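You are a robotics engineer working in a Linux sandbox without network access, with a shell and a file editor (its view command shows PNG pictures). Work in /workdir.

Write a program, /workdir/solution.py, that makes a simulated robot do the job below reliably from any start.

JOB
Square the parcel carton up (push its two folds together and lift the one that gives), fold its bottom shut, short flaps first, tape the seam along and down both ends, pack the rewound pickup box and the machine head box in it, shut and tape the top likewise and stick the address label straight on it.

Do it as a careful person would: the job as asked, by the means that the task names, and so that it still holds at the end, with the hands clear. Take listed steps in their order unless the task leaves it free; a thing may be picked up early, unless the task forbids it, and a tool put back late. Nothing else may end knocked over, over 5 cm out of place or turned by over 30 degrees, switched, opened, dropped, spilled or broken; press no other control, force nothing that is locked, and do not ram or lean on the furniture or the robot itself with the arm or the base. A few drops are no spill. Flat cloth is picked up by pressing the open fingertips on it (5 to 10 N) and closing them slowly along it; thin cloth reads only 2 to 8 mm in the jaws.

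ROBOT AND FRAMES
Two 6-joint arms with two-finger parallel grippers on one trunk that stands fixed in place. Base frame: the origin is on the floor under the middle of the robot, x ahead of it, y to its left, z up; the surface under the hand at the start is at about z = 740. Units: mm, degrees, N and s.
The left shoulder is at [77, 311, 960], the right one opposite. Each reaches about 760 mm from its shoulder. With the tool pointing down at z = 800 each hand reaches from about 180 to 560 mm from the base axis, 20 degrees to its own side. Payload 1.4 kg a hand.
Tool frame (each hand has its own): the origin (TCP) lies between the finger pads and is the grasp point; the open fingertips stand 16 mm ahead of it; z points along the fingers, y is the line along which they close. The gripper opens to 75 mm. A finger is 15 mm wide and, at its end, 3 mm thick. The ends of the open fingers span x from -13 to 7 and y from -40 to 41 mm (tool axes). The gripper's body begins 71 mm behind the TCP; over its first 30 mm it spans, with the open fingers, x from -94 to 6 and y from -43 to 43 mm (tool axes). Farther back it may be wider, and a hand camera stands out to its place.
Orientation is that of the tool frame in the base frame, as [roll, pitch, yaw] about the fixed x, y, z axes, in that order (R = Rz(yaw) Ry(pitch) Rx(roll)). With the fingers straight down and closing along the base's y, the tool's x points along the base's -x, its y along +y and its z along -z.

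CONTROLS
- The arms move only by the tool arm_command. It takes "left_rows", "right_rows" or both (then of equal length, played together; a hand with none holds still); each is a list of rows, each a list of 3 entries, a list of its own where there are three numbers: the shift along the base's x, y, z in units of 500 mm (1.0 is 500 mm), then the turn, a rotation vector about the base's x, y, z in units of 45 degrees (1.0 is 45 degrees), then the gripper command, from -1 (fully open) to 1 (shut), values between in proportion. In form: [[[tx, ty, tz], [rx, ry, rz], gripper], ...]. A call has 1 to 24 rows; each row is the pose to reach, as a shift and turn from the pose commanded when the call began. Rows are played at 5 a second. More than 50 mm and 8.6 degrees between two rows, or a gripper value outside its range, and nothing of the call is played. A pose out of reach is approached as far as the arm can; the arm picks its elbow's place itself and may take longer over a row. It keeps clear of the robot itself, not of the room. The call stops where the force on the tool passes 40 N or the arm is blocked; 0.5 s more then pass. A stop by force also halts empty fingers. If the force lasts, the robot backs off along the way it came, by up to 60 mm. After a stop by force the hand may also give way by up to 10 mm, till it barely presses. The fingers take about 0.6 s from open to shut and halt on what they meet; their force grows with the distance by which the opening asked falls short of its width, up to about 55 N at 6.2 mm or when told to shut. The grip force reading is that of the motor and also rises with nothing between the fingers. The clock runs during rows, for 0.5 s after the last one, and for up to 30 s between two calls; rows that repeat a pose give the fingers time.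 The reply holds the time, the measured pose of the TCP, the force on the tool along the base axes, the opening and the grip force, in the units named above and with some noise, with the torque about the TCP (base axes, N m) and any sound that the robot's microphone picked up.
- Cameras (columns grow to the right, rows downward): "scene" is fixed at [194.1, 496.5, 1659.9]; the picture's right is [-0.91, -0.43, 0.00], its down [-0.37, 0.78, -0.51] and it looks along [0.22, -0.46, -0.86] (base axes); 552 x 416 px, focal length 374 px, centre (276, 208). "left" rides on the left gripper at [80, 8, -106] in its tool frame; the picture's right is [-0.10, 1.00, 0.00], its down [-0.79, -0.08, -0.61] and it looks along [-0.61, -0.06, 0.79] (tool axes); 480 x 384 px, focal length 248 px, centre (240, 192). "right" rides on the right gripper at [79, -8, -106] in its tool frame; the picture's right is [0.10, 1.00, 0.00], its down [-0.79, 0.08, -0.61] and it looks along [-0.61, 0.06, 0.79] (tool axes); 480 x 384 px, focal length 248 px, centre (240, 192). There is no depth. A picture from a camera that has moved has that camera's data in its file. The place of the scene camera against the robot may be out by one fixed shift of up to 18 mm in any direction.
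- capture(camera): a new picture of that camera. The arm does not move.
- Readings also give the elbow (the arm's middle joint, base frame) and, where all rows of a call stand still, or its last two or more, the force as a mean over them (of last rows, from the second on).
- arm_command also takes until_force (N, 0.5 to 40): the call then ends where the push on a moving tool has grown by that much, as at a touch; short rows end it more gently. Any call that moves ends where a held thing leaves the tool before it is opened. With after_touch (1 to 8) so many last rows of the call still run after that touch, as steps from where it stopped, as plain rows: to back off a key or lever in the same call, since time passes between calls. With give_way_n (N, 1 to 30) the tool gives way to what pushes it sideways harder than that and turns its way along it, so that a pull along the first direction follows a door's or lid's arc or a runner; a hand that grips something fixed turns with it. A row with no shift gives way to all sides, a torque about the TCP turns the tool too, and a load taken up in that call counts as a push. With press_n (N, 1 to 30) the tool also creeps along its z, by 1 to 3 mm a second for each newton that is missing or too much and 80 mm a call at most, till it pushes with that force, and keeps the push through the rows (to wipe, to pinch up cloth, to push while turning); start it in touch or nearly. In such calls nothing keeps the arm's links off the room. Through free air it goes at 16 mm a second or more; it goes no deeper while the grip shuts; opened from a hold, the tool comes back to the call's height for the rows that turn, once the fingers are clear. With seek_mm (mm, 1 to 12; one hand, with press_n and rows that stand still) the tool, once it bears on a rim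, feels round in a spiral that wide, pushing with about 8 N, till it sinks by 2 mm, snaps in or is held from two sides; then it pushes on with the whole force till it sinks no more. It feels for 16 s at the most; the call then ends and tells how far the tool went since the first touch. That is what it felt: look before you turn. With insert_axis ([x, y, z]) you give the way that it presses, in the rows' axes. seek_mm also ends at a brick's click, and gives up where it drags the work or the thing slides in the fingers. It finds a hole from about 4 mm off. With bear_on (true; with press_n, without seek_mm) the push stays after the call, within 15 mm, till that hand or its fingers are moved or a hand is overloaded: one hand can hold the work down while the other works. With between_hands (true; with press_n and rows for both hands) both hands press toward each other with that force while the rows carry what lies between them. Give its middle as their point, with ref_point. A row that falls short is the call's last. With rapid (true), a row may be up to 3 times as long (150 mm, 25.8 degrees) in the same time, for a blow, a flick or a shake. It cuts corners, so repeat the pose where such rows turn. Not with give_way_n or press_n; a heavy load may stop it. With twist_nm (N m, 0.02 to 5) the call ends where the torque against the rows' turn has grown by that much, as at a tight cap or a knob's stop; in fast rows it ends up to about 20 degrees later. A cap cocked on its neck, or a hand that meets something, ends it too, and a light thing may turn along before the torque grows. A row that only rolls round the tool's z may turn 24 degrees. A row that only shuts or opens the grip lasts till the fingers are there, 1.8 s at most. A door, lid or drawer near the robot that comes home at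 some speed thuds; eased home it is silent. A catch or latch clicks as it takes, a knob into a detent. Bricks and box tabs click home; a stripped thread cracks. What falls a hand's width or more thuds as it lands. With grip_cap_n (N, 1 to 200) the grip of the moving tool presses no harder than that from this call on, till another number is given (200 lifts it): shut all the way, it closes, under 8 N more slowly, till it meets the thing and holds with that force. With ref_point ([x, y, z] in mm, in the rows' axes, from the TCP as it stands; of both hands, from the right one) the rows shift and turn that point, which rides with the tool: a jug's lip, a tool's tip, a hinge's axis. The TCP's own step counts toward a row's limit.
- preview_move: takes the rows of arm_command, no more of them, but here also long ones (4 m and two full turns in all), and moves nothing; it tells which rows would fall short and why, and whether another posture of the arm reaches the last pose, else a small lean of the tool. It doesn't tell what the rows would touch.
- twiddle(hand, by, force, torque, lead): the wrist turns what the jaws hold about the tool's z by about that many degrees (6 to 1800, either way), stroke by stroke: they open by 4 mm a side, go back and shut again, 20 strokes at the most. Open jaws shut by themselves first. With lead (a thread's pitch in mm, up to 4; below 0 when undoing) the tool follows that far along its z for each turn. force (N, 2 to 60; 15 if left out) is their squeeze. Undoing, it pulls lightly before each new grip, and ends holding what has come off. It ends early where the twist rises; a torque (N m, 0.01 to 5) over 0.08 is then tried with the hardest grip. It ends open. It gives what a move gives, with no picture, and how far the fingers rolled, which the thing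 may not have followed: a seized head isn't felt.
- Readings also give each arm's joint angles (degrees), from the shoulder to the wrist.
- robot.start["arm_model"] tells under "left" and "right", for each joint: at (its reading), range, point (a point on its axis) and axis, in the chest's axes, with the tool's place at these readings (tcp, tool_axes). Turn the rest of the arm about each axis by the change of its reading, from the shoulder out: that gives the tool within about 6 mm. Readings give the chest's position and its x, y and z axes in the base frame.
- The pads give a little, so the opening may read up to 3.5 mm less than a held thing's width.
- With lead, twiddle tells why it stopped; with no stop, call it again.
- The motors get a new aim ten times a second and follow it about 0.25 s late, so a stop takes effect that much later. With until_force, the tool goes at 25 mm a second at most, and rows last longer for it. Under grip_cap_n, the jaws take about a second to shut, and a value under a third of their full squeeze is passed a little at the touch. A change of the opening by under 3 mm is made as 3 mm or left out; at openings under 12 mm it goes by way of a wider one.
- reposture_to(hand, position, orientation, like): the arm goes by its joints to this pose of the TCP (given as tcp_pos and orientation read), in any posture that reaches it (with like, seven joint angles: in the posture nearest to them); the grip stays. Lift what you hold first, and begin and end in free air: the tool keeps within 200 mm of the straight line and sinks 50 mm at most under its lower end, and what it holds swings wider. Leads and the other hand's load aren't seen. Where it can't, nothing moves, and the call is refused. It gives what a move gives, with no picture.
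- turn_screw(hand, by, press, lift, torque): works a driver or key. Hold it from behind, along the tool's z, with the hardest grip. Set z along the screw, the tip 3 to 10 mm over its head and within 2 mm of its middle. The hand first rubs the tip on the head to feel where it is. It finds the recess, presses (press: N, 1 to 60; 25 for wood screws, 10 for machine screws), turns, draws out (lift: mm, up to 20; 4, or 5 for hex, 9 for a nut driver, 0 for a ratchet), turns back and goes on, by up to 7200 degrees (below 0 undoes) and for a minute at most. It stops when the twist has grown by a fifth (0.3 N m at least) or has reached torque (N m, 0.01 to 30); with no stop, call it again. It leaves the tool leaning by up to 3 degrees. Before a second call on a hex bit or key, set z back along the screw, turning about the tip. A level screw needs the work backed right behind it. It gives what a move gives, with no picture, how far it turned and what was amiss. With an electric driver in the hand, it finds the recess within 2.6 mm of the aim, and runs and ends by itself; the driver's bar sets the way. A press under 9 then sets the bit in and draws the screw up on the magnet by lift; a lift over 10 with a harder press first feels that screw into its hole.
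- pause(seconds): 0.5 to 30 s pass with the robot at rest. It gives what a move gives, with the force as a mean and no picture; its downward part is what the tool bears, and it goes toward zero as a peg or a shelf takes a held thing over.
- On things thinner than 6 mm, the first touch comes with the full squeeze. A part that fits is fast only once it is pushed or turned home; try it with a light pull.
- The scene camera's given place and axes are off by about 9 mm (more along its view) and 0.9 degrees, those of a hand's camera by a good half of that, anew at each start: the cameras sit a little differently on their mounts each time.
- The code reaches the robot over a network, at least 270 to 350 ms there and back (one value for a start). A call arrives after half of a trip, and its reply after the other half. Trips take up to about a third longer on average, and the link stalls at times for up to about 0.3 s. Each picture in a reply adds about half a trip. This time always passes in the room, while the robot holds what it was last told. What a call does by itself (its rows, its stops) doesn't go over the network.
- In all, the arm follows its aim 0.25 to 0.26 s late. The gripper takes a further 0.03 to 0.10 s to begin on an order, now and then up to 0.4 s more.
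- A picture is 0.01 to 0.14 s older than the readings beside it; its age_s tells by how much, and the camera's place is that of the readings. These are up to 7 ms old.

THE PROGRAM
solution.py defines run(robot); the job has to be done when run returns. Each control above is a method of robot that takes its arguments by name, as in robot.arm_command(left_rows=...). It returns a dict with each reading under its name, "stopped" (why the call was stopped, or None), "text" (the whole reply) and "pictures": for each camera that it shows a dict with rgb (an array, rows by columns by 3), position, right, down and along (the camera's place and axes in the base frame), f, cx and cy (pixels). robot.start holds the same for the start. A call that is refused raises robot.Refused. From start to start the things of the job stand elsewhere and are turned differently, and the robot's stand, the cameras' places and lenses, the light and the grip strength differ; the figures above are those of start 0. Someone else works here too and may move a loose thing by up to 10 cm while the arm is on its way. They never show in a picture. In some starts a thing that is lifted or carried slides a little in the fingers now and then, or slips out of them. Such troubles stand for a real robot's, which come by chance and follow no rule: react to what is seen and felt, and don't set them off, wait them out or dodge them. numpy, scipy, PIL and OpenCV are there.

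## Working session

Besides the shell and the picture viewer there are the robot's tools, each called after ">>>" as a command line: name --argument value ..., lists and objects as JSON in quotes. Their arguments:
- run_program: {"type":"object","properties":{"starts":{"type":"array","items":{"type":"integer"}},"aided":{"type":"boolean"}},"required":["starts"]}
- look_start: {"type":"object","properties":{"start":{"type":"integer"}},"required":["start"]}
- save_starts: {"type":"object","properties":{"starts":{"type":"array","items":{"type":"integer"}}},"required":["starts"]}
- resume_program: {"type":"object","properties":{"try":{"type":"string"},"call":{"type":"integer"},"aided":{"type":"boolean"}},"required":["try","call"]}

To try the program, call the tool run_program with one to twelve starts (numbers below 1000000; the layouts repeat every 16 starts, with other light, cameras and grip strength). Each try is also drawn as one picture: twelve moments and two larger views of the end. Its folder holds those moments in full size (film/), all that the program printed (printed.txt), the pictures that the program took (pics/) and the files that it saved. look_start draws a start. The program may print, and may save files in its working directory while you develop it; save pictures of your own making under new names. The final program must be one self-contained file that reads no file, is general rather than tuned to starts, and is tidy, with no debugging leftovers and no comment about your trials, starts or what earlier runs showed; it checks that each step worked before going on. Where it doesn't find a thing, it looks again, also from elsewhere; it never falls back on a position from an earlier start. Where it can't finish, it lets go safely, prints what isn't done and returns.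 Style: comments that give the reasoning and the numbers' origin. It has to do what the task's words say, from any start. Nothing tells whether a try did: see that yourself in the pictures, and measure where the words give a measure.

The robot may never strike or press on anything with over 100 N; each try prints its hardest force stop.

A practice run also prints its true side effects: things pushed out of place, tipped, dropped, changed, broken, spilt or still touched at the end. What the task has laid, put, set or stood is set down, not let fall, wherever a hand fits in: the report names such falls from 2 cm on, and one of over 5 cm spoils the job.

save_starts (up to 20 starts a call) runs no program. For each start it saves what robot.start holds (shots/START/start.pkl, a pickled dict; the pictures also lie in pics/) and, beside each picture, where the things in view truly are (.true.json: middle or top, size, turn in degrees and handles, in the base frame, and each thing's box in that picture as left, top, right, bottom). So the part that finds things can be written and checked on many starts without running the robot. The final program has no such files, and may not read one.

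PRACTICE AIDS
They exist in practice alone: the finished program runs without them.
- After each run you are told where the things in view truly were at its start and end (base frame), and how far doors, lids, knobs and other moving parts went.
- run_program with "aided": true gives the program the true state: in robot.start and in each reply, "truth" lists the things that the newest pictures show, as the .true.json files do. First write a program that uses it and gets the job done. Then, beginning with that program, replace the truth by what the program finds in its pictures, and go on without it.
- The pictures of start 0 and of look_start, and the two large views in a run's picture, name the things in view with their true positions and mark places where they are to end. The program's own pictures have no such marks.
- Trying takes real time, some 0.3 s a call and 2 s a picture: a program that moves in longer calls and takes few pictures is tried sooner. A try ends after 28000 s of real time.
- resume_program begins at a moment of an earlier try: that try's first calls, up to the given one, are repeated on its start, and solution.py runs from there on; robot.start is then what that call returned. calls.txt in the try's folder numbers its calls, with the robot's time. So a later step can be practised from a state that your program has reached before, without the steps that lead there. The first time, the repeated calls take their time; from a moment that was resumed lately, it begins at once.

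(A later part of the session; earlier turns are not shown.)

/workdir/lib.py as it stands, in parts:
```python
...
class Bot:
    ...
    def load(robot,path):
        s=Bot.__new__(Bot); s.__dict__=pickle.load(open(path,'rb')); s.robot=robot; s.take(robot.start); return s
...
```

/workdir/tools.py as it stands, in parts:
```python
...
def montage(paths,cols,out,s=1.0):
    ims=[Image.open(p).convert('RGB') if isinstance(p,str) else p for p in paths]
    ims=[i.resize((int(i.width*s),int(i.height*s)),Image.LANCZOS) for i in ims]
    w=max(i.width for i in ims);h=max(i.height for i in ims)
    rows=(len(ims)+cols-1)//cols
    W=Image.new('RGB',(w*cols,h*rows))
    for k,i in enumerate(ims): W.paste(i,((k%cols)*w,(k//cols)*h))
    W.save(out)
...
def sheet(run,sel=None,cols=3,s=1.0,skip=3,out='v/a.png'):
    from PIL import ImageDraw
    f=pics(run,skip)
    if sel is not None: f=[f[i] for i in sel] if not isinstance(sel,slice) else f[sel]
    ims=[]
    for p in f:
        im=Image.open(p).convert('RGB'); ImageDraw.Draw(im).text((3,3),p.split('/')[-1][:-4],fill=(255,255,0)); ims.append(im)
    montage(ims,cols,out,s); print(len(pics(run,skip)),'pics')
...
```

```bash
cd /workdir; cat dev.py ex.py gun.py
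```

```text
import pickle, core
from core import *
np.set_printoptions(precision=1, suppress=True, linewidth=200)
class Dev(Arms):
    n=0; verbose=True; strict=True
    def __init__(s,robot):
        s.truth={}; super().__init__(robot); s.take(robot.start)
    def take(s,r):
        for t in r.get('truth',[]) or []: s.truth[t['name']]=t
    def call(s,name,**k):
        s.n+=1; r=super().call(name,**k); s.take(r)
        if name=='arm_command':
            x=[l for l in r['text'].split('\n') if not l.startswith(('left_','right_','chest','time','left joints','right joints'))]
            if x or r['stopped']: print(f'  #{s.n} NOTE',r['stopped'],str(x)[:260])
        return r
    def cap(s,c): return s.call('capture',camera=c)['pictures'][c]
    def play(s,paths,**k):
        for h,rows in paths.items():
            q,m,_=ik(h,np.array([w.p for w in rows]),np.array([w.R for w in rows]))
            if m.min()<0: print('  UNREACHABLE',h,m.argmin(),len(m),q[m.argmin()].round(),m.min().round())
        r=super().play(paths,**k)
        if r and s.strict: raise RuntimeError(r)
        if s.verbose:
            for h in paths: s.show(h)
        return r
    def show(s,h):
        p,R=s.pose(h); e,t=s.error(h)
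        print(f"#{s.n} t{s.reply['time']:.0f} {h[0]}",p.round(),'e',e,t,'F',s.exerted(h),'op',s.opening(h),'m',ik(h,*s.sent[h])[1].round())
    def save(s,tag):
        d=dict(s.__dict__); d.pop('robot'); d['reply']={k:v for k,v in s.reply.items() if k!='pictures'}
        pickle.dump(d,open(f'state_{tag}.pkl','wb')); print('== saved',tag,'call',s.n)
    @classmethod
    def restore(cls,robot,path):
        s=cls.__new__(cls); d=pickle.load(open(path,'rb')); s.robot=robot
        if 'cmd' in d:
            s.reply=d['r']; s.n=d['n']; s.truth=d['truth']; s.sent=dict(d['cmd']); s.load={h:(0.,0*Z) for h in HANDS}
            s.want={h:Way(*s.sent[h],(1-d['g'][h])*37.5,FREE) for h in HANDS}
        else: s.__dict__.update(d)
        s.take(robot.start); return s
    def ang(s):
        t=s.truth.get('parcel carton',{})
        print('   ',' '.join(f"{n[14]}{n.split()[3][0].upper()}={t['now']:.0f}" for n,t in sorted(s.truth.items()) if n.startswith('parcel carton ') and 'now' in t and not n.endswith(('back wall','right wall')) and abs(t['now'])>2.5),[int(x) for x in t.get('centre',[])],t.get('yaw'),t.get('tilt'))
def hop(b,goals,lift=90,opening=None):
    P={}
    for h,(p,R) in goals.items():
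        w=b.want[h]; q0=ik(h,w.p+Z*lift,w.R)[0]; q1=ik(h,p+Z*lift,R)[0]
        P[h]=b.line(h,[Way(*fk(h,q0+(q1-q0)*t),opening,FREE) for t in np.linspace(0,1,2+int(np.abs(q1-q0).max()/7))]+[Way(p,R)],step=30)
    return b.play(P)
OTHER={'left':'right','right':'left'}
def tbox(t,grow=0): return Box(np.array(t['centre'],float),Rz(t['yaw']),np.array(t['size'])+grow)
def leaflet_box(c,yaw):
    n=heading(yaw+90); s=unit(n*96+Z*265); return Box(V(c[0],c[1],872)-n*48+n*20,frame(s,heading(yaw)),(420,44,282))
def room(b,skip=()):
    B=list(BODY)
    for n,t in b.truth.items():
        if n in('red tape gun','olive work board','label feeder','rewound pickup box','machine head box') and n not in skip: B.append(tbox(t))
    t=b.truth.get('carton leaflet',{'centre':[738,-174],'yaw':-94}); B.append(leaflet_box(t['centre'],t['yaw']))
    return B
def other(b,h):
    o=OTHER[h]; return arm_boxes(o,*b.want[o][:2],b.want[o].opening)
def go(b,h,p,R,opening=None,boxes=(),held=None,skip=(),slow=1):
    w=b.want[h]; op=w.opening if opening is None else opening
    Q=find_route(h,ik(h,w.p,w.R)[0],ik(h,p,R)[0],max(op,w.opening),room(b,skip)+list(boxes)+other(b,h),held)
    if Q is None: raise RuntimeError('no route')
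    Q=np.vstack([Q[:-1][::2//slow],Q[-1:]])
    return b.play({h:[Way(a,c,op,FREE) for a,c in zip(*fk(h,Q))]})
def cam_in_tool(h):
    s=1 if h=='left' else -1
    return V(80,8*s,-106),frame(V(-.61,-.06*s,.79),V(-.1*s,1,0))
def view(b,h,target,dirs,dists,boxes=(),held=None,up=18,opening=75):
    """best reachable pose that shows the target, looking along one of dirs"""
    o,K=cam_in_tool(h); K=K@exp(X*up); P=[];RR=[];pen=[]
    for i,d in enumerate(dirs):
        for j,r in enumerate(dists):
            for roll in range(0,360,15):
                R=frame(d,V(.3,.5,.8))@Rz(roll)@K.T; P.append(target-unit(d)*r-R@o); RR.append(R); pen.append(2*i+2*j)
    P,RR=np.array(P),np.array(RR); Q,r,m=arm_balls(h,P,RR,opening)
    if held is not None: Q=np.concatenate([Q,P[:,None]+held[0]@np.swapaxes(RR,1,2)],1); r=np.r_[r,held[1]]
    d=clearance(Q,r,room(b,['red tape gun']*(held is not None))+list(boxes)+other(b,h))
    sc=np.minimum(np.minimum(m*2,d),40)-np.array(pen); i=sc.argmax(); print('view',h,m[i].round(),d[i].round()); return P[i],RR[i]
def dirv(az,el): return heading(az)*cos(el)-Z*sin(el)
from dev import *
def plan_squeeze(h,poses,u,w,lo,hi,opening=50,als=(15,25,35,45,55,65)):
    e1=V(0,0,1); e2=np.cross(u,e1); G=list(itertools.product(als,range(0,360,10),(1,-1))); R=[]
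    for al,th,sg in G:
        e=e1*cos(th)+e2*sin(th); R.append(frame(-u*cos(al)+e*sin(al),sg*(e*cos(al)+u*sin(al))))
    R=np.array(R); p=u*w-R@TIP; P,r=hand_points(h,opening); Q=p[:,None]+P@np.swapaxes(R,1,2)
    d=box_distance(Q,Box((lo+hi)/2,np.eye(3),hi-lo))-r; free=d[:,P[:,2]<-30].min(1)>6
    c=np.array([x[0] for x in poses]); C=np.array([x[1] for x in poses])
    Q,r,m=arm_balls(h,np.einsum('tjk,gk->gtj',C,p)+c,C[None]@R[:,None],opening)
    sc=np.where(free,np.minimum(m.min(1),(Q[...,2]-r).min((1,2))-750),-99); i=sc.argmax()
    print(h,'squeeze',G[i],round(sc[i])); return p[i],R[i]
def quarter(b,c0,C0,c1,C1,axis,lo,hi,N=15):
    corners=np.array(list(itertools.product(*zip(lo,hi)))); poses=[]
    for t in np.linspace(0,1,19):
        C=blend(C0,C1,t); c=c0+(c1-c0)*t; c[2]=740-(corners@C.T)[:,2].min()+min(20,300*t,300*(1-t)); poses.append((c,C))
    ul=np.eye(3)[axis]*np.sign(C0[1,axis]); w=hi[axis]+4
    U={'left':ul,'right':-ul}; G={h:plan_squeeze(h,poses[::3],U[h],w,lo,hi) for h in U}
    def at(h,P,d=0,N=N,dz=0):
        R=P[1]@G[h][1]; return Way(P[0]+P[1]@(G[h][0]+U[h]*d)+Z*dz,R,50,wrench(-N*P[1]@U[h],R@TIP))
    def both(f,**k): b.move_both(f('left'),f('right'),**k); b.cap('scene'); b.ang()
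    hop(b,{h:at(h,poses[0],30)[:2] for h in U},opening=50)
    both(lambda h:[at(h,poses[0],0,0),at(h,poses[0])],step=6); b.save('bite')
    both(lambda h:[at(h,P) for P in poses[1:4]],step=10)
    if b.truth['parcel carton']['centre'][2]<760: return
    both(lambda h:[at(h,P) for P in poses[4:10]],step=10)
    both(lambda h:[at(h,P) for P in poses[10:]]+[at(h,poses[-1],dz=-5)],step=10)
    both(lambda h:[at(h,poses[-1],0,0,-3),at(h,poses[-1],30,0,-3)],step=8)
def carton(b):
    t=b.truth['parcel carton inside']; C=Rz(t['yaw']); c=np.array(t['top'])+C[:,1]*44.5; c[2]=740
    return c,t['yaw'],C
L2,W2,H2,FL=110,75,50.5,76
CORN=np.array(list(itertools.product((-L2,L2),(-W2,W2),(-H2-FL,H2+FL))))
def rest(c,C,corners=CORN):
    return V(c[0],c[1],740-(corners@C.T)[:,2].min())
def pinch(c,C,beta,s,sg,off=0,depth=20):
    F=C@exp(-X*beta); z=-F[:,2]*cos(s)+F[:,0]*sin(s)
    return c+C@V(off,W2-1.7,H2)+F[:,2]*(FL-depth),frame(z,sg*np.cross(F[:,1],z))
def tip_path(c0,yaw0,c1,yaw1,b0,s,sg,off=0):
    out=[]
    for t in np.linspace(0,1,16):
        a=heading(yaw0); C=exp(-a*90*t)@np.stack([a,Z,np.cross(a,Z)],1); 
        out.append(pinch(rest(c0+(c1-c0)*t*0+heading(yaw0+90)*60*t,C),C,b0*(1-t),s,sg,off))
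    cm=c0+heading(yaw0+90)*60
    for t in np.linspace(0,1,10)[1:]:
        C=Rz(yaw0+(yaw1-yaw0)*t); out.append(pinch(rest(cm+(c1-cm)*t,C),C,0,s,sg,off))
    return out
def tip_path(c0,yaw0,c1,yaw1,b0,s,sg,off=0,b1=0):
    out=[]
    for t in np.linspace(0,1,19):
        k=np.clip(t*1.3-.1,0,1); a=heading(yaw0+(yaw1-yaw0)*k); C=exp(-a*90*t)@np.stack([a,Z,np.cross(a,Z)],1); 
        out.append(pinch(rest(c0+(c1-c0)*k,C),C,b0*(1-t)+b1*t,s,sg,off))
    return out
# flaps: name -> (outward side vector in carton axes, half length, hinge distance, hinge height)
SIDES={'a+':(X,72,L2+1.7,H2-4),'a-':(-X,72,L2+1.7,H2-4),'w+':(Y,107,W2+1.7,H2),'w-':(-Y,107,W2+1.7,H2)}
def flap_point(c,C,k,ang,r,along=0,out=0):
    n,_,d,h=SIDES[k]; e=Z*cos(ang)-n*sin(ang); f=n*cos(ang)+Z*sin(ang)
    return c+C@(n*d+Z*h+e*r+f*out+np.cross(Z,n)*along)
def flap_box(c,C,k,ang):
    n,l,d,h=SIDES[k]; e=Z*cos(ang)-n*sin(ang)
    return Box(flap_point(c,C,k,ang,FL/2),C@frame(e,np.cross(Z,n)),(2*l,3.5,FL))
def wall_boxes(c,C):
    return [Box(c+C@(n*d-Z*38),C@frame(Z,np.cross(Z,n)),(2*l+6,3.5,2*H2+76)) for n,l,d,h in SIDES.values()]
GRID=[(az,t,r) for t in range(0,81,10) for az in (range(-180,180,15) if t else [0]) for r in range(-180,180,15)]
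GR=np.array([tool(*g) for g in GRID])
def best_R(h,tips,obst,opening=0,touch=None,extra=None,verbose=True):
    tips=np.array(tips); p=tips[None]-(GR@TIP)[:,None]; R=np.broadcast_to(GR[:,None],p.shape+(3,))
    m=ik(h,p,R)[1].min(1); I=np.where(m>4)[0]
    Q,r,_=arm_balls(h,p[I],R[I],opening); P,_=hand_points(h,opening); far=np.r_[P[:,2]<-10,[True]*6]
    d=np.full(len(I),99.)
    for t in range(len(tips)):
        for B in obst[t]: d=np.minimum(d,(box_distance(Q[:,t],B)-r)[:,far].min(1))
        if touch: d=np.minimum(d,(box_distance(Q[:,t],touch[t])-r)[:,far].min(1)+12)
    d=np.minimum(d,(Q[...,2]-r)[...,far].min((1,2))-745)
    sc=np.minimum(m[I],d)+.2*np.minimum(m[I],25)+.2*np.minimum(d,25)
    if extra: sc=sc+extra(GR[I])
    j=sc.argmax(); print(h,'R',GRID[I[j]],'margin',m[I[j]].round(),'clear',d[j].round()); return GR[I[j]]
def standing(b,top=False):
    T=b.truth; f,k=T['parcel carton']['centre'],T['parcel carton back wall']['centre']
    return (np.array(f,float)+k)/2,Rz(T['parcel carton']['yaw'])
def fold(b,h,c,C,k,state,end=120,r=62,along=0,angs=None):
    A=np.r_[-22,np.linspace(0,end,9)]
    tips=[flap_point(c,C,k,a,r,along,3) for a in A]
    others=[flap_box(c,C,j,v) for j,v in state.items() if j!=k]+wall_boxes(c,C)
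    R=best_R(h,tips,[others]*len(A),touch=[flap_box(c,C,k,max(a,0)) for a in A])
    return [(t-R@TIP,R) for t in tips]
def hinge_pt(c,C,k,n_,z_,along=0):
    n,_,d,h=SIDES[k]; return c+C@(n*(d+n_)+Z*(h+z_)+np.cross(Z,n)*along)
def stroke(b,c,C,k,R,end=125,r=55,along=0,n0=25,look=True):
    T=lambda n_,z_:Way(hinge_pt(c,C,k,n_,z_,along)-R@TIP,R,0)
    hop(b,{'right':T(n0,90)[:2]},lift=10,opening=0)
    def rep():
        if look: b.cap('scene'); b.ang()
    b.move('right',T(n0,45),T((n0-r)/2+8,27),step=8); rep()
    b.move('right',T(-r,4),step=8); rep()
    b.move('right',*[T(-r*sin(a),r*cos(a)+4) for a in np.linspace(90,end,4)],step=8); rep()
    b.move('right',T(-r+10,45),step=15); rep()
    b.move('right',T(-r+10,95),step=25)
def lean(az,t): return exp(-heading(az+90)*t)
def fold2(b,c,C,S,jobs,end,steps=(1,4,7),hold=False):
    A=np.r_[-22,np.linspace(0,end,9)]; r=np.interp(A,[60,120],[62,52]); P={}; 
    for h,(k,along) in jobs.items():
        tips=[flap_point(c,C,k,a,rr,along,3) for a,rr in zip(A,r)]
        ks=[j for j,_ in jobs.values()]; side=Box(c+C[:,0]*(300 if h=='left' else -300),C,(600,900,900))
        obst=[[flap_box(c,C,j,max(a,0) if j in ks else v) for j,v in S.items() if j!=k]+wall_boxes(c,C)+[side] for a in A]
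        R=best_R(h,tips,obst,touch=[flap_box(c,C,k,max(a,0)) for a in A]); P[h]=[(t-R@TIP,R) for t in tips]
    if b is None: return
    hop(b,{h:(P[h][0][0]+Z*10,P[h][0][1]) for h in P},lift=35,opening=0)
    for i in steps:
        b.move_both(*[[Way(*x) for x in P[h][i:i+3]] for h in HANDS],step=8); b.cap('scene'); b.ang()
    if hold: return
    b.move_both(*[[Way(P[h][-1][0]-P[h][-1][1][:,2]*30+Z*50),Way(P[h][-1][0]-P[h][-1][1][:,2]*70+Z*70)] for h in HANDS],step=15); b.cap('scene'); b.ang()
def track(b,P,cap=10,gain=.9,look=1):
    n=len(next(iter(P.values()))); F={h:b.want[h].push[:3] for h in P}
    for i in range(n):
        b.play({h:b.line(h,[Way(*P[h][i],None,wrench(F[h],P[h][i][1]@TIP))],step=10) for h in P})
        for h in P:
            f=F[h]+gain*(b.exerted(h)-F[h]); F[h]=f*min(1,cap/np.linalg.norm(f))
        if look and (i%look==look-1 or i==n-1):
            b.cap('scene'); print(i,*[f"{h[0]} e{b.error(h)[0]} F{b.exerted(h)}" for h in P],end=''); b.ang()
def arcs(c,C,S,jobs,A,R=None):
    r=np.interp(A,[60,120],[62,55]); P={}
    for h,(k,along) in jobs.items():
        tips=[flap_point(c,C,k,a,rr,along,3) for a,rr in zip(A,r)]
        ks=[j for j,_ in jobs.values()]; side=Box(c+C[:,0]*(300 if h=='left' else -300),C,(600,900,900))
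        obst=[[flap_box(c,C,j,max(a,0) if j in ks else v) for j,v in S.items() if j!=k]+wall_boxes(c,C)+[side]*(len(jobs)>1) for a in A]
        Rh=best_R(h,tips[::2],obst[::2],touch=[flap_box(c,C,k,max(a,0)) for a in A[::2]]) if R is None else R[h]; P[h]=[(t-Rh@TIP,Rh) for t in tips]
    return P
def pinch_flap(h,c,C,k,ang=0,along=0,depth=20,skews=range(-60,61,15)):
    B=flap_box(c,C,k,ang); p=flap_point(c,C,k,ang,FL-depth,along); best=None
    for s in skews:
        for sg in(1,-1):
            z=-B.R[:,2]*cos(s)+B.R[:,0]*sin(s); R=frame(z,sg*np.cross(B.R[:,1],z))
            Q,r,m=arm_balls(h,np.array([p,p+Z*50]),np.array([R,R]),0)
            d=(Q[0]-p)@B.R[:,2]-r-depth; d=d[np.r_[hand_points(h,0)[0][:,2]<-45,[True]*6]].min()
            sc=min(m.min(),d+10)
            if best is None or sc>best[0]: best=(sc,s,sg,R)
    print(h,'pinch',best[:3]); return p,best[3]
def hand_boxes(h,p,R):
    return [Box(p+R@V(-44,0,-110),R,(100,86,110)),Box(p+R@V(-20,0,-25),R,(60,30,80)),Box(p+R@V(55,0,-108),R,(90,36,36)),Box(p+R@V(-44,0,-200),R,(90,90,120))]
def say(b,h,tag=''):
    b.cap('scene'); print(tag,f"e{b.error(h)[0]} F{b.exerted(h)}",end=''); b.ang()
def cam(b,h,c,C,k,R,CB,th0=0,end=92,along=0,P=4):
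    n=C@SIDES[k][0]; fin=R@V(-26,0,-11); corner=R@V(-7,0,16)
    W=lambda th,r,pt,F:Way(flap_point(c,C,k,th,r,along,2)-pt,R,0,wrench(-F*Z,pt))
    w=W(th0,76,fin,0); go(b,h,w.p+Z*25,R,0,CB); b.move(h,w,W(th0+4,76,fin,P*.6),*[W(t,76,fin,P) for t in np.linspace(th0+10,max(30,th0+15),3)],step=8); say(b,h,'30')
    b.move(h,*[W(t,76,fin,P) for t in (38,46,55)],step=8); say(b,h,'55')
    b.move(h,W(25,76,fin,0),Way(W(25,76,fin,0).p+Z*30),step=15); say(b,h,'up')
def deep(b,h,c,C,k,R,th0,end,wait=0,r=62,along=0):
    n=C@SIDES[k][0]; pt=R@V(5,0,16)
    W=lambda th,F:Way(flap_point(c,C,k,th,r,along,2)-pt,R,0,wrench(-F*Z+n*max(0,th-110)/15,pt))
    b.move(h,Way(W(th0,0).p+Z*20,R,0,FREE),W(th0,0),*[W(t,3.5) for t in np.linspace(th0+5,90,4)],step=8); say(b,h,'90')
    for lo,hi in[(100,end)]*(end>100):
        b.move(h,*[W(t,4.5) for t in np.linspace(lo,hi,3)],step=8); say(b,h,hi)
    if wait: b.call('pause',seconds=wait); say(b,h,'wait')
    b.move(h,*[W(t,0) for t in np.linspace(end-10,45,4)],Way(W(45,0).p+Z*40),step=12); say(b,h,'up')
def corner_pinch(c,C,k,ang,s,sg=1,along=88,r=56):
    """left hand on the left corner of a long flap"""
    n=C@SIDES[k][0]; e=Z*cos(ang)-n*sin(ang); f=n*cos(ang)+Z*sin(ang); a=C[:,0]
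    p=flap_point(c,C,k,ang,r)-a*along; z=-e*cos(s)+a*sin(s)
    return p,frame(z,-e*sg-a*sg)
def sole(c,C,dz,off,F=0,hinge=H2-4):
    R=tool(azimuth(-C[:,0]),42,180); tip=c+C@V(-57,off,hinge+2+dz)
    return Way(tip-R@V(-7,0,16),R,0,wrench(-F*Z,R@V(-50,0,-22)))
from ex import *
def gunpose(roller,t,tau):
    x=-(t*cos(tau)+Z*sin(tau)); y=-t*sin(tau)+Z*cos(tau)
    return roller,np.stack([x,y,np.cross(x,y)],1)
def gungrip(gam,gx,rev=False):
    return V(gx-142,34.5,0),exp(-Y*gam)@DOWN@Rz(180 if rev else 0)
def key(az,top,gam,gx,rev,t0=76,t1=42):
    t=heading(az); P=[];RR=[]
    for s,z,tau in[(-121,-35,t0),(-121,11,t0-10),(0,11,55),(121,11,t1),(121,-35,t1),(121,-35,t1-12)]:
        o,G=gunpose(t*s+V(0,0,top+z),t,tau); g,R=gungrip(gam,gx,rev); P.append(o+G@g); RR.append(G@R)
    return np.array(P),np.array(RR)
def gun_truth(b):
    g=b.truth['red tape gun']; G=Rz(g['yaw']); return np.array(g['centre'])+G@V(142,-51.5,0),G
GUN=np.array([(-290,34.5,0,20),(-255,34.5,0,20),(-107,60,0,58),(-50,15,0,32),(0,0,0,28)],float)
def held_gun(gp,gR): return (GUN[:,:3]-gp)@gR,GUN[:,3]
GW=4.4; COM=V(-115,50,0)
def gunway(b,c,t,top,s,z,tau,F=0*Z,u=0):
    o,G=gunpose(V(c[0],c[1],top+z)+t*s+np.cross(Z,t)*u,t,tau); p=o+G@b.gp
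    return Way(p,G@b.gR,0,wrench(F,o-p))
def gunsay(b,c,t,top,tag='',cams=('scene','left')):
    p,R=b.pose('right'); G=R@b.gR.T; o=p-G@b.gp; d=o-V(c[0],c[1],top)
    for k in cams: b.cap(k)
    print(tag,'roller s,u,z',V(d@t,d@np.cross(Z,t),d[2]),'tau',round(np.degrees(np.arcsin(-G[2,0]))),'F',b.exerted('right',-b.gp@b.gR),end=''); b.ang()
    for n,x in b.truth.items():
        if 'tape' in n and 'gun' not in n: print(x)
```

```bash
cd /workdir; cat solution.py; echo ------; cat v/sol047.py; echo -----; cat tools.py; cat dry.py; ls v; ls runs/050*/ runs/050*/pics; cat runs/050*/printed.txt
```

```text
import sys; sys.path.insert(0,'/workdir')
from gun import *
def run(robot):
    b=Dev.restore(robot,'/workdir/runs/048_start3/state_top.pkl'); b.verbose=False; h='right'
    c,C=standing(b); t=-C[:,0]; top=919; CB=[Box(c-Z*37,C,(230,160,180))]
    W=lambda *a,**k:gunway(b,c,t,top,*a,**k); S=lambda tag,cams=('scene','left'):gunsay(b,c,t,top,tag,cams)
    b.move(h,W(-105,15,70,0*Z),step=8); b.move(h,W(-105,120,85,0*Z),W(-200,80,85),step=20)
    b.move('left',Way(push=FREE)); b.shift('left',V(0,20,50)); say(b,'left','released')
    p,R=view(b,'left',V(c[0],c[1],top),[dirv(a,e) for e in(35,25) for a in(-160,-150,-135)],[300,260],CB); go(b,'left',p,R,75,CB)
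    b.move(h,W(-60,40,60)); S('above'); b.save('free')
    for F in 0,1,2:
        s=-60+F*35
        b.move(h,W(s,13,60,-Z*F),W(s+25,13,60,-Z*F+t*F*.5),step=6); S(F)
    b.move(h,W(60,13,50,-Z*4+t*2),step=6); S('4 N'); b.save('laid')
    for tau in 40,32,24:
        b.move(h,W(60,13,tau,-Z*4),turn=3); S(tau)
    b.move(h,W(60,50,45,0*Z),step=10); S('up')
------
import sys; sys.path.insert(0,'/workdir')
from gun import *
def run(robot):
    b=Dev.restore(robot,'/workdir/runs/044_start3/state_45.pkl'); b.verbose=False; h='left'
    c,C=standing(b); yaw=azimuth(C[:,0]); CB=[Box(c,C,(230,160,253))]
    k='w+'; s=65; P=lambda a:corner_pinch(c,C,k,a,s)
    H=flap_point(c,C,k,0,0); ax=C[:,0]
    def L(a,M,F):
        q,R=P(a); w=wrench(-F*Z,H-q-C[:,0]*70); w[3:]+=ax*M
        return Way(q,R,None,w)
    k2='w-'; n=C@SIDES[k2][0]
    def W(th,F,r=64):
        R=tool(azimuth(-n),np.interp(th,[0,90],[58,25])); pt=R@TIP
        return Way(flap_point(c,C,k2,th,r,10,3)-pt,R,0,wrench(-F*(n*cos(th)+Z*sin(th)),pt))
    go(b,'right',*W(-25,0)[:2],0,CB)
    def both(*steps):
        l=L(45,.25,3); A=[]
        for th,F in steps:
            w=W(th,F); f=w.push[:3]*V(1,1,0); A.append((l._replace(push=l.push+wrench(-f,w.p+w.R@TIP-l.p)),w))
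        b.play({'left':[a[0] for a in A],'right':[a[1] for a in A]}); print('L',b.error('left')[0],b.exerted('left'),end=' R '); say(b,'right',steps[-1])
    both((-15,0),(-8,0),(-2,0),(3,1.5),(8,3))
    both((12,4),(18,4.5)); both((24,4.5),(30,4.5)); both((38,4.5),(45,4.5))
    assert b.truth['parcel carton front bottom flap']['now']>25
    both((52,5),(60,5),(68,5)); both((76,5),(84,5),(90,6),(90,8),(90,10)); b.save('near')
    b.move(h,Way(push=FREE)); b.move(h,L(25,0,0),turn=5); b.grip(h,40); w=b.want[h]; b.move(h,Way(w.p-w.R[:,2]*55),step=15); say(b,h,'let go')
    n=C@SIDES[k][0]; RL=tool(yaw,50); pl=RL@TIP
    WL=lambda th,F,r=60:Way(flap_point(c,C,k,th,r,60,3)-pl,RL,0,wrench(-F*(n*cos(th)+Z*sin(th)),pl))
    go(b,h,WL(-5,0,68).p,RL,0,[Box(c,C,(230,160,110)),flap_box(c,C,k,20)])
    b.move(h,WL(20,1),WL(35,3),WL(50,3.5),WL(65,4),WL(78,4.5),WL(90,5),step=8); say(b,h,'90'); b.save('both')
    top=c+Z*(H2+2)
    b.move(h,Way(top-C[:,0]*55-RL@V(6,0,16),RL,40,wrench(-7*Z,pl)),step=3); b.move(h,Way(push=wrench(-12*Z,pl))); say(b,h,'straddle')
    b.move('right',Way(push=FREE)); b.shift('right',V(-30,-30,60)); say(b,h,'alone'); b.save('shut')
    # gun
    h='right'; CB=[Box(c,C,(230,160,253))]
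    o,G=gun_truth(b); gp,gR=gungrip(10,-70); p,R=o+G@gp,G@gR
    go(b,h,p-R[:,2]*55,R,60,CB); b.move(h,Way(p+R[:,2]*4),step=15); b.grip(h,0)
    b.load[h]=(GW,(COM-gp)@gR); b.shift(h,Z*25,step=10)
    G1=Rz(48); p1=V(325,-510,769)
    b.move(h,Way(p1+Z*25,G1@gR),step=15,turn=5); b.move(h,Way(p1),step=8); b.load[h]=(0,0*Z); b.move(h,Way(p1)); b.grip(h,60); b.shift(h,Z*70)
    b.cap('scene'); b.cap('right'); print(b.truth['red tape gun'])
    o,G=gun_truth(b); gp,gR=gungrip(20,-55,True); p,R=o+G@gp,G@gR; print(ik(h,p,R)[0])
    go(b,h,p+Z*60,R,60,CB); b.cap('right'); b.move(h,Way(p+R[:,2]*4),step=15); b.grip(h,0)
    pp,RR=b.pose(h); b.gp,b.gR=G.T@(pp-o),G.T@RR; print(b.gp,gp)
    b.load[h]=(GW,(COM-gp)@gR); b.shift(h,Z*120,step=15); say(b,h,'gun'); b.cap('right'); print(b.truth['red tape gun']); b.save('gun')
-----
import numpy as np, cv2, json
from PIL import Image
def load(path):
    j=json.load(open(path[:-4]+'.json'))
    j['rgb']=np.array(Image.open(path).convert('RGB'))
    return j
def proj(c,P):
    P=np.asarray(P,float); d=P-np.array(c['position'])
    z=d@np.array(c['along'])
    return np.stack([c['cx']+c['f']*(d@np.array(c['right']))/z, c['cy']+c['f']*(d@np.array(c['down']))/z],-1)
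def crop(path,box,s,out):
    im=Image.open(path).convert('RGB').crop(box)
    im=im.resize((int(im.width*s),int(im.height*s)),Image.LANCZOS); im.save(out); return im
def montage(paths,cols,out,s=1.0):
    ims=[Image.open(p).convert('RGB') if isinstance(p,str) else p for p in paths]
    ims=[i.resize((int(i.width*s),int(i.height*s)),Image.LANCZOS) for i in ims]
    w=max(i.width for i in ims);h=max(i.height for i in ims)
    rows=(len(ims)+cols-1)//cols
    W=Image.new('RGB',(w*cols,h*rows))
    for k,i in enumerate(ims): W.paste(i,((k%cols)*w,(k//cols)*h))
    W.save(out)
import glob,sys
def pics(run,skip=3):
    return sorted(glob.glob(f'/workdir/runs/{run:03d}_*/pics/*.png'))[skip:]
def sheet(run,sel=None,cols=3,s=1.0,skip=3,out='v/a.png'):
    from PIL import ImageDraw
    f=pics(run,skip)
    if sel is not None: f=[f[i] for i in sel] if not isinstance(sel,slice) else f[sel]
    ims=[]
    for p in f:
        im=Image.open(p).convert('RGB'); ImageDraw.Draw(im).text((3,3),p.split('/')[-1][:-4],fill=(255,255,0)); ims.append(im)
    montage(ims,cols,out,s); print(len(pics(run,skip)),'pics')
def rect(c,o,ex,ey,xr,yr,s=3,grid=20):
    """rectified view of the plane o+x*ex+y*ey (y up)"""
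    xs=np.arange(xr[0],xr[1],1/s); ys=np.arange(yr[1],yr[0],-1/s)
    P=np.array(o,float)+xs[None,:,None]*np.array(ex,float)+ys[:,None,None]*np.array(ey,float)
    uv=proj(c,P).astype(np.float32)
    im=cv2.remap(np.ascontiguousarray(c['rgb']),uv[...,0]-.5,uv[...,1]-.5,cv2.INTER_CUBIC)
    if grid:
        o2=im.copy()
        for x in range(int(np.ceil(xr[0]/grid))*grid,int(xr[1]),grid):
            k=int((x-xr[0])*s); cv2.line(o2,(k,0),(k,im.shape[0]),(0,255,255),1)
        for y in range(int(np.ceil(yr[0]/grid))*grid,int(yr[1]),grid):
            k=int((yr[1]-y)*s); cv2.line(o2,(0,k),(im.shape[1],k),(0,255,255),1)
        im=cv2.addWeighted(im,.7,o2,.3,0)
        for x in range(int(np.ceil(xr[0]/grid))*grid,int(xr[1]),grid): cv2.putText(im,str(x),(int((x-xr[0])*s)+2,12),0,.4,(255,255,0))
        for y in range(int(np.ceil(yr[0]/grid))*grid,int(yr[1]),grid): cv2.putText(im,str(y),(2,int((yr[1]-y)*s)-2),0,.4,(255,255,0))
    return Image.fromarray(im)
"""dry run: python3 -O dry.py [start]  (hands go where they are wanted; truth stays)"""
import sys,os,pickle; sys.path.insert(0,'/workdir'); os.makedirs('/tmp/dry',exist_ok=True); os.chdir('/tmp/dry')
import dev; from dev import *
st=pickle.load(open(f'/workdir/shots/{sys.argv[1] if sys.argv[1:] else 3}/start.pkl','rb'))
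class Robot: start=st; Refused=RuntimeError
def call(s,name,**k):
    s.n+=1; r=dict(s.reply); r.update(stopped=None,text='',pictures=st['pictures']); s.reply=r; return r
Dev.call=call
old=Arms.play
def play(s,paths,**k):
    r=old(s,paths,**k)
    for h in paths:
        s.reply[h+'_tcp_pos']=s.want[h].p; s.reply[h+'_orientation']=Rotation.from_matrix(s.want[h].R).as_euler('xyz',degrees=True)
    return r
Arms.play=play
import builtins; P=print
builtins.print=lambda *a,**k:P(*a,**k) if any('UNREACH' in str(x) or str(x).startswith('!') for x in a) else None
import runpy; runpy.run_path('/workdir/solution.py')['run'](Robot()); P('dry ok')
a.png
b.png
c.png
sol047.py
x.png
runs/050_start3/:
calls.txt
film
film.png
pics
printed.txt
solution.py
state_free.pkl

runs/050_start3/pics:
241_left.json
241_left.png
246_scene.json
246_scene.png
250_scene.json
250_scene.png
251_left.json
251_left.png
253_scene.json
253_scene.png
254_left.json
254_left.png
256_scene.json
256_scene.png
257_left.json
257_left.png
  #190 NOTE None ['heard: rip']
  #191 NOTE None ['heard: snap']
released e[-1.1 -0.2 -8.9] F[-0.7  1.7  2.1]    bB=78 bT=-3 fB=77 lB=89 lW=89 rB=89 [299, -189, 866] -87.0 90
view left -12.0 69.0
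  UNREACHABLE left 26 27 [-40.  59.  14.  96. -39. 117.] -8.0
above roller s,u,z [-62.6  -0.9  39. ] tau 59 F [-2.4  1.2  1.5]    bB=78 fB=77 lB=89 lW=89 rB=89 [299, -189, 866] -87.0 90
== saved free call 199
0 roller s,u,z [-40.4 -11.6  28.3] tau 60 F [-3.6  1.4 -1.7]    bB=78 fB=77 lB=89 lW=89 rB=89 [300, -189, 866] -87.0 90
1 roller s,u,z [-18.  -10.1  27.7] tau 60 F [-6.1  3.6 -1. ]    bB=79 fB=77 lB=89 lW=89 rB=89 [300, -189, 866] -87.0 90
  #206 NOTE None ['right hand out of reach, approached as far as the arm can: row 6 (row 6: the arm would meet the other arm; short by 6.0 mm and 1.0 degrees)']
Traceback (most recent call last):
  File "solution.py", line 13, in run
    b.move(h,W(s,13,60,-Z*F),W(s+25,13,60,-Z*F+t*F*.5),step=6); S(F)
    ~~~~~~^^^^^^^^^^^^^^^^^^^^^^^^^^^^^^^^^^^^^^^^^^^^^^^^^^^^
  File "/workdir/core.py", line 363, in move
    return self.play({hand: self.line(hand, ways, step, turn)}, **options)
           ~~~~~~~~~^^^^^^^^^^^^^^^^^^^^^^^^^^^^^^^^^^^^^^^^^^^^^^^^^^^^^^
  File "/workdir/dev.py", line 22, in play
    if r and s.strict: raise RuntimeError(r)
                       ^^^^^^^^^^^^^^^^^^^^^
RuntimeError: out of reach
```

```bash
cd /workdir; python3 -c "
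from tools import *
sheet(50,skip=0,cols=3,s=0.9)
"; cat runs/048_start3/solution.py; cat runs/048_start3/printed.txt; cat runs/049_start3/solution.py; cat runs/049_start3/printed.txt
```

```text
8 pics
import sys; sys.path.insert(0,'/workdir')
from gun import *
def run(robot):
    b=Dev.restore(robot,'/workdir/runs/047_start3/state_gun.pkl'); b.verbose=False; h='right'
    c,C=standing(b); t=-C[:,0]; top=919; CB=[Box(c-Z*37,C,(230,160,180))]
    W=lambda *a,**k:gunway(b,c,t,top,*a,**k); S=lambda tag:gunsay(b,c,t,top,tag)
    w=W(-155,-45,80); go(b,h,w.p,w.R,0,CB,held_gun(b.gp,b.gR),skip=['red tape gun']); S('near'); b.save('wall')
    b.move(h,W(-125,-45,80),W(-124,-45,80,t*3),step=6); S('touch')
    b.move(h,W(-124,-25,80,t*3),W(-124,-5,80,t*3),step=6); S('up')
    b.move(h,*[W(-113-11*cos(a),11*sin(a),80-a/9,t*3*cos(a)-Z*4*sin(a)) for a in (30,60,90)],W(-95,11,65,-Z*5),step=6); S('corner'); b.save('corner')
    b.move(h,W(-40,11,62,-Z*5),step=8); S('top'); b.save('top')
near roller s,u,z [-158.    -1.2  -44.5] tau 80 F [-0.4  0.2  0.4]    bB=90 bT=-3 fB=89 fT=4 lB=90 lW=89 rB=90 [306, -193, 866] -89.0 90
== saved wall call 177
touch roller s,u,z [-121.8   -4.2  -45.7] tau 80 F [-2.3  2.9  2.4]    bB=90 bT=-3 fB=89 fT=4 lB=90 lW=89 rB=90 [306, -193, 866] -89.0 90
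up roller s,u,z [-121.8   -0.5   -7.9] tau 80 F [-1.7  3.   1.8]    bB=90 bT=-3 fB=89 fT=4 lB=90 lW=89 rB=90 [306, -193, 866] -89.0 90
corner roller s,u,z [-123.5   32.7  -12.8] tau 59 F [-1.3  3.2  1.2]    bB=90 bT=-3 fB=89 fT=4 lB=90 lW=89 rB=90 [306, -193, 866] -89.0 90
== saved corner call 186
top roller s,u,z [-108.5   35.6   10.2] tau 50 F [-0.5  5.3 -2.3]    bB=90 bT=-3 fB=89 fT=3 lB=90 lW=89 rB=90 [306, -190, 866] -90.0 90
== saved top call 189
import sys; sys.path.insert(0,'/workdir')
from gun import *
def run(robot):
    b=Dev.restore(robot,'/workdir/runs/048_start3/state_top.pkl'); b.verbose=False; h='right'
    c,C=standing(b); t=-C[:,0]; top=919
    W=lambda *a,**k:gunway(b,c,t,top,*a,**k); S=lambda tag:gunsay(b,c,t,top,tag)
    b.move(h,W(-105,15,70,0*Z),step=8); S('slack')
    b.move(h,W(-105,40,75,0*Z),step=8); S('40')
    b.move(h,W(-105,70,80,0*Z),step=8); S('70')
    b.move(h,W(-105,100,85,0*Z),step=8); S('100')
    b.move(h,W(-200,60,85,0*Z),step=10); S('away')
  #190 NOTE None ['heard: rip']
slack roller s,u,z [-104.    -3.9   15.3] tau 70 F [-1.6  0.5  1.3]    bB=90 bT=-3 fB=89 fT=3 lB=90 lW=89 rB=90 [306, -190, 866] -90.0 90
40 roller s,u,z [-105.3   -3.9   38.4] tau 75 F [-2.4  0.7  2.2]    bB=90 bT=-3 fB=89 fT=3 lB=90 lW=89 rB=90 [306, -190, 866] -90.0 90
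70 roller s,u,z [-104.3   -2.8   70.5] tau 80 F [-1.   0.3  0.6]    bB=90 bT=-3 fB=89 fT=3 lB=90 lW=89 rB=90 [306, -190, 866] -90.0 90
  #199 NOTE None ['heard: snap']
100 roller s,u,z [-105.    -2.8   98.5] tau 84 F [-1.5  0.3  1.4]    bB=90 bT=-3 fB=89 fT=3 lB=90 lW=89 rB=90 [306, -190, 866] -90.0 90
away roller s,u,z [-199.1   -1.3   60. ] tau 85 F [-0.5  0.1  0.4]    bB=90 bT=-3 fB=89 fT=3 lB=90 lW=89 rB=90 [306, -190, 866] -90.0 90
```

View /workdir/v/a.png

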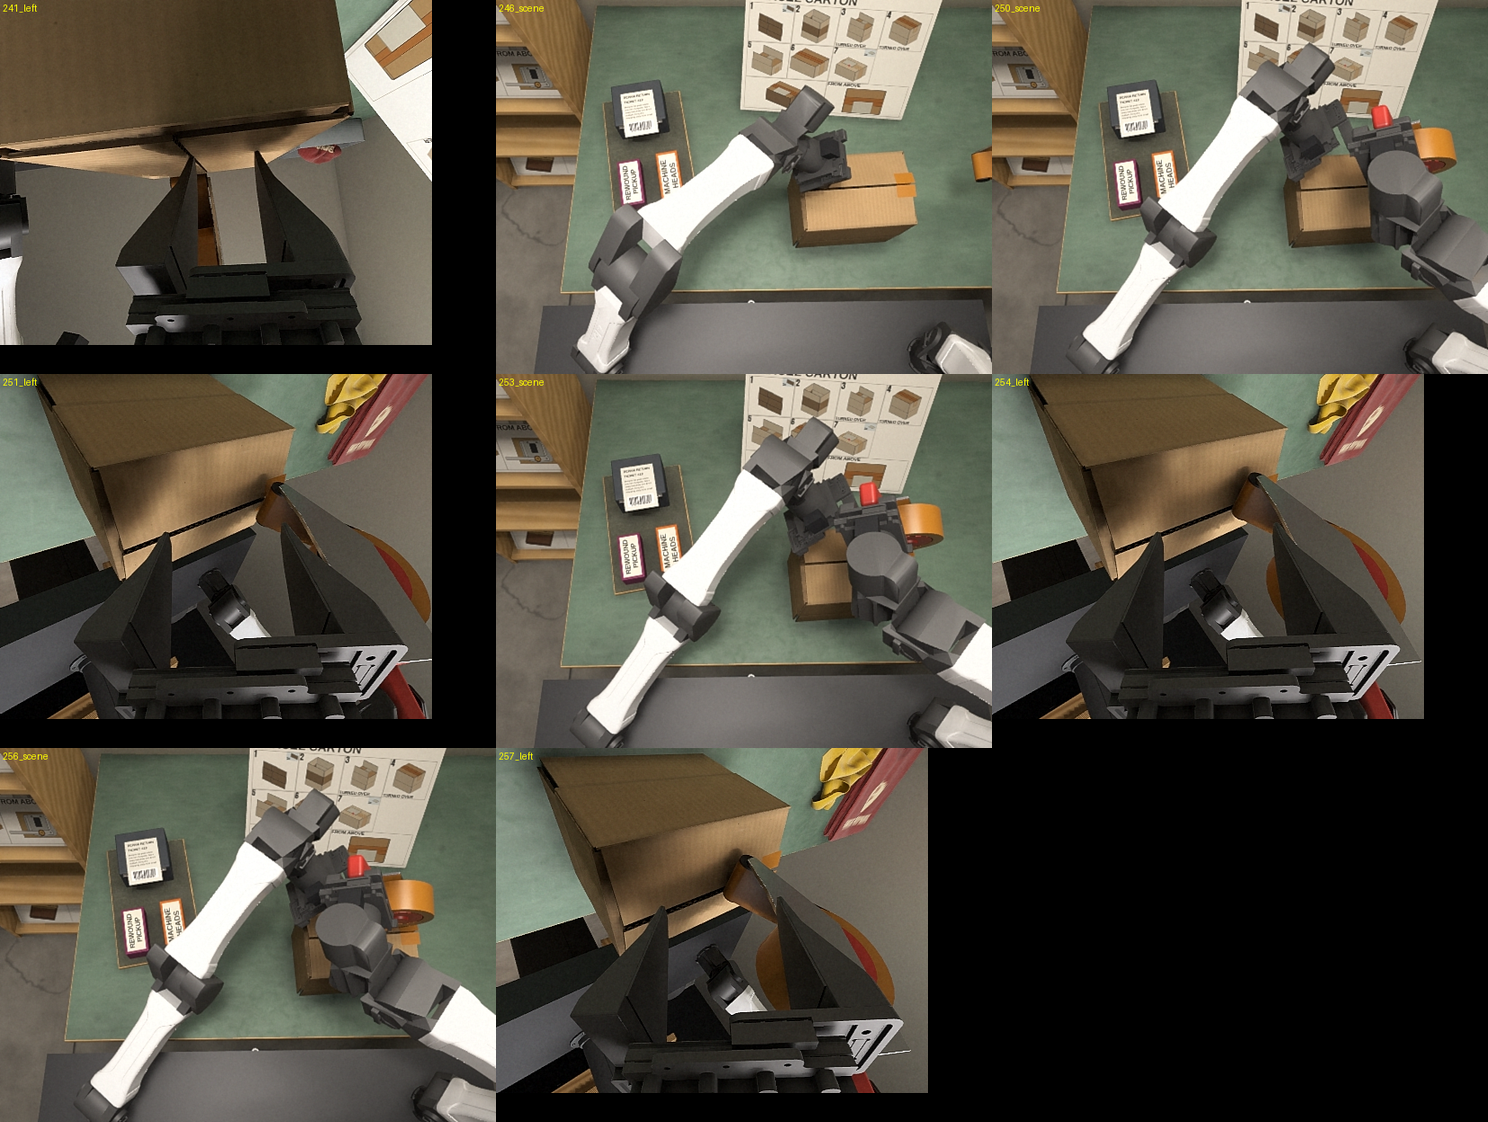

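```bash
cd /workdir; ls runs | tr '\n' ' '; ls pics | head; python3 - <<'E'
import json,glob
j=json.load(open('shots/3/pics/000_scene.true.json'))
for t in (j if isinstance(j,list) else j.get('things',j)):
    print(t)
E
```

```text
002_start3 003_start3 004_start3 005_start3 006_start3 007_start3 008_start3 009_start3 010_start3 011_start3 012_start3 013_start3 014_start3 015_start3 016_start3 017_start3 018_start3 019_start3 020_start3 021_start3 022_start3 023_start3 024_start3 025_start3 026_start3 027_start3 028_start3 029_start3 030_start3 031_start3 032_start3 033_start3 034_start3 035_start3 036_start3 037_start3 038_start3 039_start3 040_start3 041_start3 042_start3 043_start3 044_start3 045_start3 046_start3 047_start3 048_start3 049_start3 050_start3 {'name': 'parcel carton', 'centre': [375.0, -42.0, 742.0], 'size': [220.0, 101.0, 4.0], 'yaw': -99.0, 'tilt': 0, 'foot_top_z': [740.0, 743.0]}
{'name': 'rewound pickup box', 'centre': [441.0, 300.0, 772.0], 'size': [110.0, 52.0, 40.0], 'yaw': 10.0, 'tilt': 0, 'foot_top_z': [752.0, 792.0], 'box': [148, 219, 169, 234]}
{'name': 'parcel carton inside', 'top': [331.0, -35.0, 818.0], 'size': [208.0, 138.0], 'yaw': -99.0}
{'name': 'machine head box', 'centre': [458.0, 211.0, 769.0], 'size': [125.0, 50.0, 35.0], 'yaw': 10.0, 'tilt': 0, 'foot_top_z': [752.0, 787.0], 'box': [183, 178, 211, 229]}
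{'name': 'address label', 'centre': [602.0, 283.0, 827.0], 'size': [76.0, 114.0, 0.0], 'yaw': -80.0, 'tilt': 0, 'foot_top_z': [826.0, 828.0], 'box': [139, 104, 181, 147]}
{'name': 'parcel carton front bottom flap', 'centre': [288.0, -28.0, 742.0], 'handles': [[264.0, 12.0, 742.0]], 'moves': 'turns', 'axis': [0.16, 0.99, 0.0], 'pivot': [325.0, -34.0, 742.0], 'now': 0.0, 'shut_open': [90.0, 0.0], 'box': [254, 264, 357, 305]}
{'name': 'parcel carton left bottom flap', 'centre': [297.0, 6.0, 748.0], 'handles': [[264.0, -13.0, 749.0]], 'moves': 'turns', 'axis': [-0.16, -0.99, 0.03], 'pivot': [335.0, 0.0, 748.0], 'now': 0.0, 'shut_open': [90.0, 0.0], 'box': [254, 252, 328, 297]}
{'name': 'parcel carton left wall', 'centre': [381.0, -7.0, 748.0], 'moves': 'turns', 'axis': [-0.99, 0.16, 0.0], 'pivot': [369.0, -81.0, 749.0], 'now': 2.0, 'shut_open': [90.0, 0.0], 'box': [258, 210, 332, 262]}
{'name': 'parcel carton back bottom flap', 'centre': [264.0, -176.0, 751.0], 'handles': [[229.0, -206.0, 751.0]], 'moves': 'turns', 'axis': [-0.16, -0.99, 0.0], 'pivot': [302.0, -182.0, 751.0], 'now': 0.0, 'shut_open': [90.0, 0.0], 'box': [326, 263, 432, 315]}
{'name': 'parcel carton back wall', 'centre': [352.0, -190.0, 751.0], 'moves': 'turns', 'axis': [-0.99, 0.16, 0.0], 'pivot': [334.0, -298.0, 749.0], 'now': 178.0, 'shut_open': [90.0, 0.0], 'box': [328, 217, 436, 279]}
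{'name': 'parcel carton front top flap', 'centre': [463.0, -56.0, 742.0], 'handles': [[492.0, -60.0, 742.0]], 'moves': 'turns', 'axis': [-0.16, -0.99, 0.0], 'pivot': [425.0, -50.0, 742.0], 'now': 0.0, 'shut_open': [90.0, 0.0], 'box': [272, 177, 338, 217]}
{'name': 'parcel carton left top flap', 'centre': [465.0, -20.0, 748.0], 'handles': [[494.0, -25.0, 748.0]], 'moves': 'turns', 'axis': [0.16, 0.99, -0.03], 'pivot': [427.0, -14.0, 748.0], 'now': 0.0, 'shut_open': [90.0, 0.0], 'box': [267, 178, 335, 217]}
{'name': 'parcel carton back top flap', 'centre': [439.0, -204.0, 751.0], 'handles': [[469.0, -208.0, 751.0]], 'moves': 'turns', 'axis': [0.16, 0.99, 0.0], 'pivot': [402.0, -198.0, 751.0], 'now': 0.0, 'shut_open': [90.0, 0.0], 'box': [335, 197, 434, 232]}
{'name': 'olive work board', 'centre': [536.0, 271.0, 746.0], 'size': [200.0, 320.0, 12.0], 'yaw': -80.0, 'tilt': 0, 'foot_top_z': [740.0, 752.0], 'box': [130, 101, 226, 246]}
{'name': 'label feeder', 'centre': [628.0, 288.0, 789.0], 'size': [120.0, 118.0, 75.0], 'yaw': -80.0, 'tilt': 0, 'foot_top_z': [752.0, 827.0], 'box': [128, 88, 194, 150]}
{'name': 'red tape gun', 'centre': [434.0, -450.0, 769.0], 'size': [307.0, 125.0, 58.0], 'yaw': -22.0, 'tilt': 0, 'foot_top_z': [740.0, 798.0], 'handles': [[341.0, -431.0, 769.0]], 'box': [474, 150, 549, 214]}
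```

```bash
cd /workdir; python3 - <<'E'
from tools import *
import glob
# find a hand picture showing the leaflet
print(glob.glob('runs/00[2-4]*/pics/*.png'))
E
ls shots/0/pics; cat runs/048_start3/calls.txt | tail -30 | cut -c1-150
```

```text
['runs/004_start3/pics/000_scene.png', 'runs/004_start3/pics/028_left.png', 'runs/004_start3/pics/029_scene.png', 'runs/004_start3/pics/015_right.png', 'runs/004_start3/pics/000_left.png', 'runs/004_start3/pics/019_right.png', 'runs/004_start3/pics/004_left.png', 'runs/004_start3/pics/006_left.png', 'runs/004_start3/pics/012_left.png', 'runs/004_start3/pics/000_right.png', 'runs/004_start3/pics/024_right.png', 'runs/004_start3/pics/010_left.png', 'runs/004_start3/pics/017_right.png', 'runs/002_start3/pics/000_scene.png', 'runs/002_start3/pics/003_right.png', 'runs/002_start3/pics/000_left.png', 'runs/002_start3/pics/000_right.png', 'runs/002_start3/pics/007_right.png', 'runs/002_start3/pics/008_scene.png', 'runs/003_start3/pics/005_right.png', 'runs/003_start3/pics/000_scene.png', 'runs/003_start3/pics/003_right.png', 'runs/003_start3/pics/000_left.png', 'runs/003_start3/pics/011_left.png', 'runs/003_start3/pics/013_left.png', 'runs/003_start3/pics/000_right.png', 'runs/003_start3/pics/016_left.png', 'runs/003_start3/pics/008_right.png']
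000_left.json
000_left.png
000_left.true.json
000_right.json
000_right.png
000_right.true.json
000_scene.json
000_scene.png
000_scene.true.json
160 329.6 s arm_command
161 330.7 s arm_command
162 332.5 s arm_command
163 333.8 s arm_command
164 334.1 s capture
165 334.7 s capture
166 340.6 s arm_command
167 342.2 s arm_command
168 342.6 s capture
169 344.6 s arm_command
170 346.5 s arm_command
171 348.9 s arm_command
172 349.3 s capture
173 349.8 s capture
174 356.8 s arm_command
175 360.6 s arm_command
176 361.0 s capture
177 361.5 s capture
178 364.0 s arm_command
179 364.3 s capture
180 364.9 s capture
181 367.5 s arm_command
182 367.9 s capture
183 368.4 s capture
184 372.4 s arm_command
185 372.8 s capture
186 373.3 s capture
187 376.1 s arm_command
188 376.5 s capture
189 377.0 s capture
```

```bash
cd /workdir; python3 - <<'E'
from tools import *
montage(['runs/002_start3/pics/003_right.png','runs/002_start3/pics/007_right.png'],2,'v/a.png',1.5)
E
```

```text
(no output)
```

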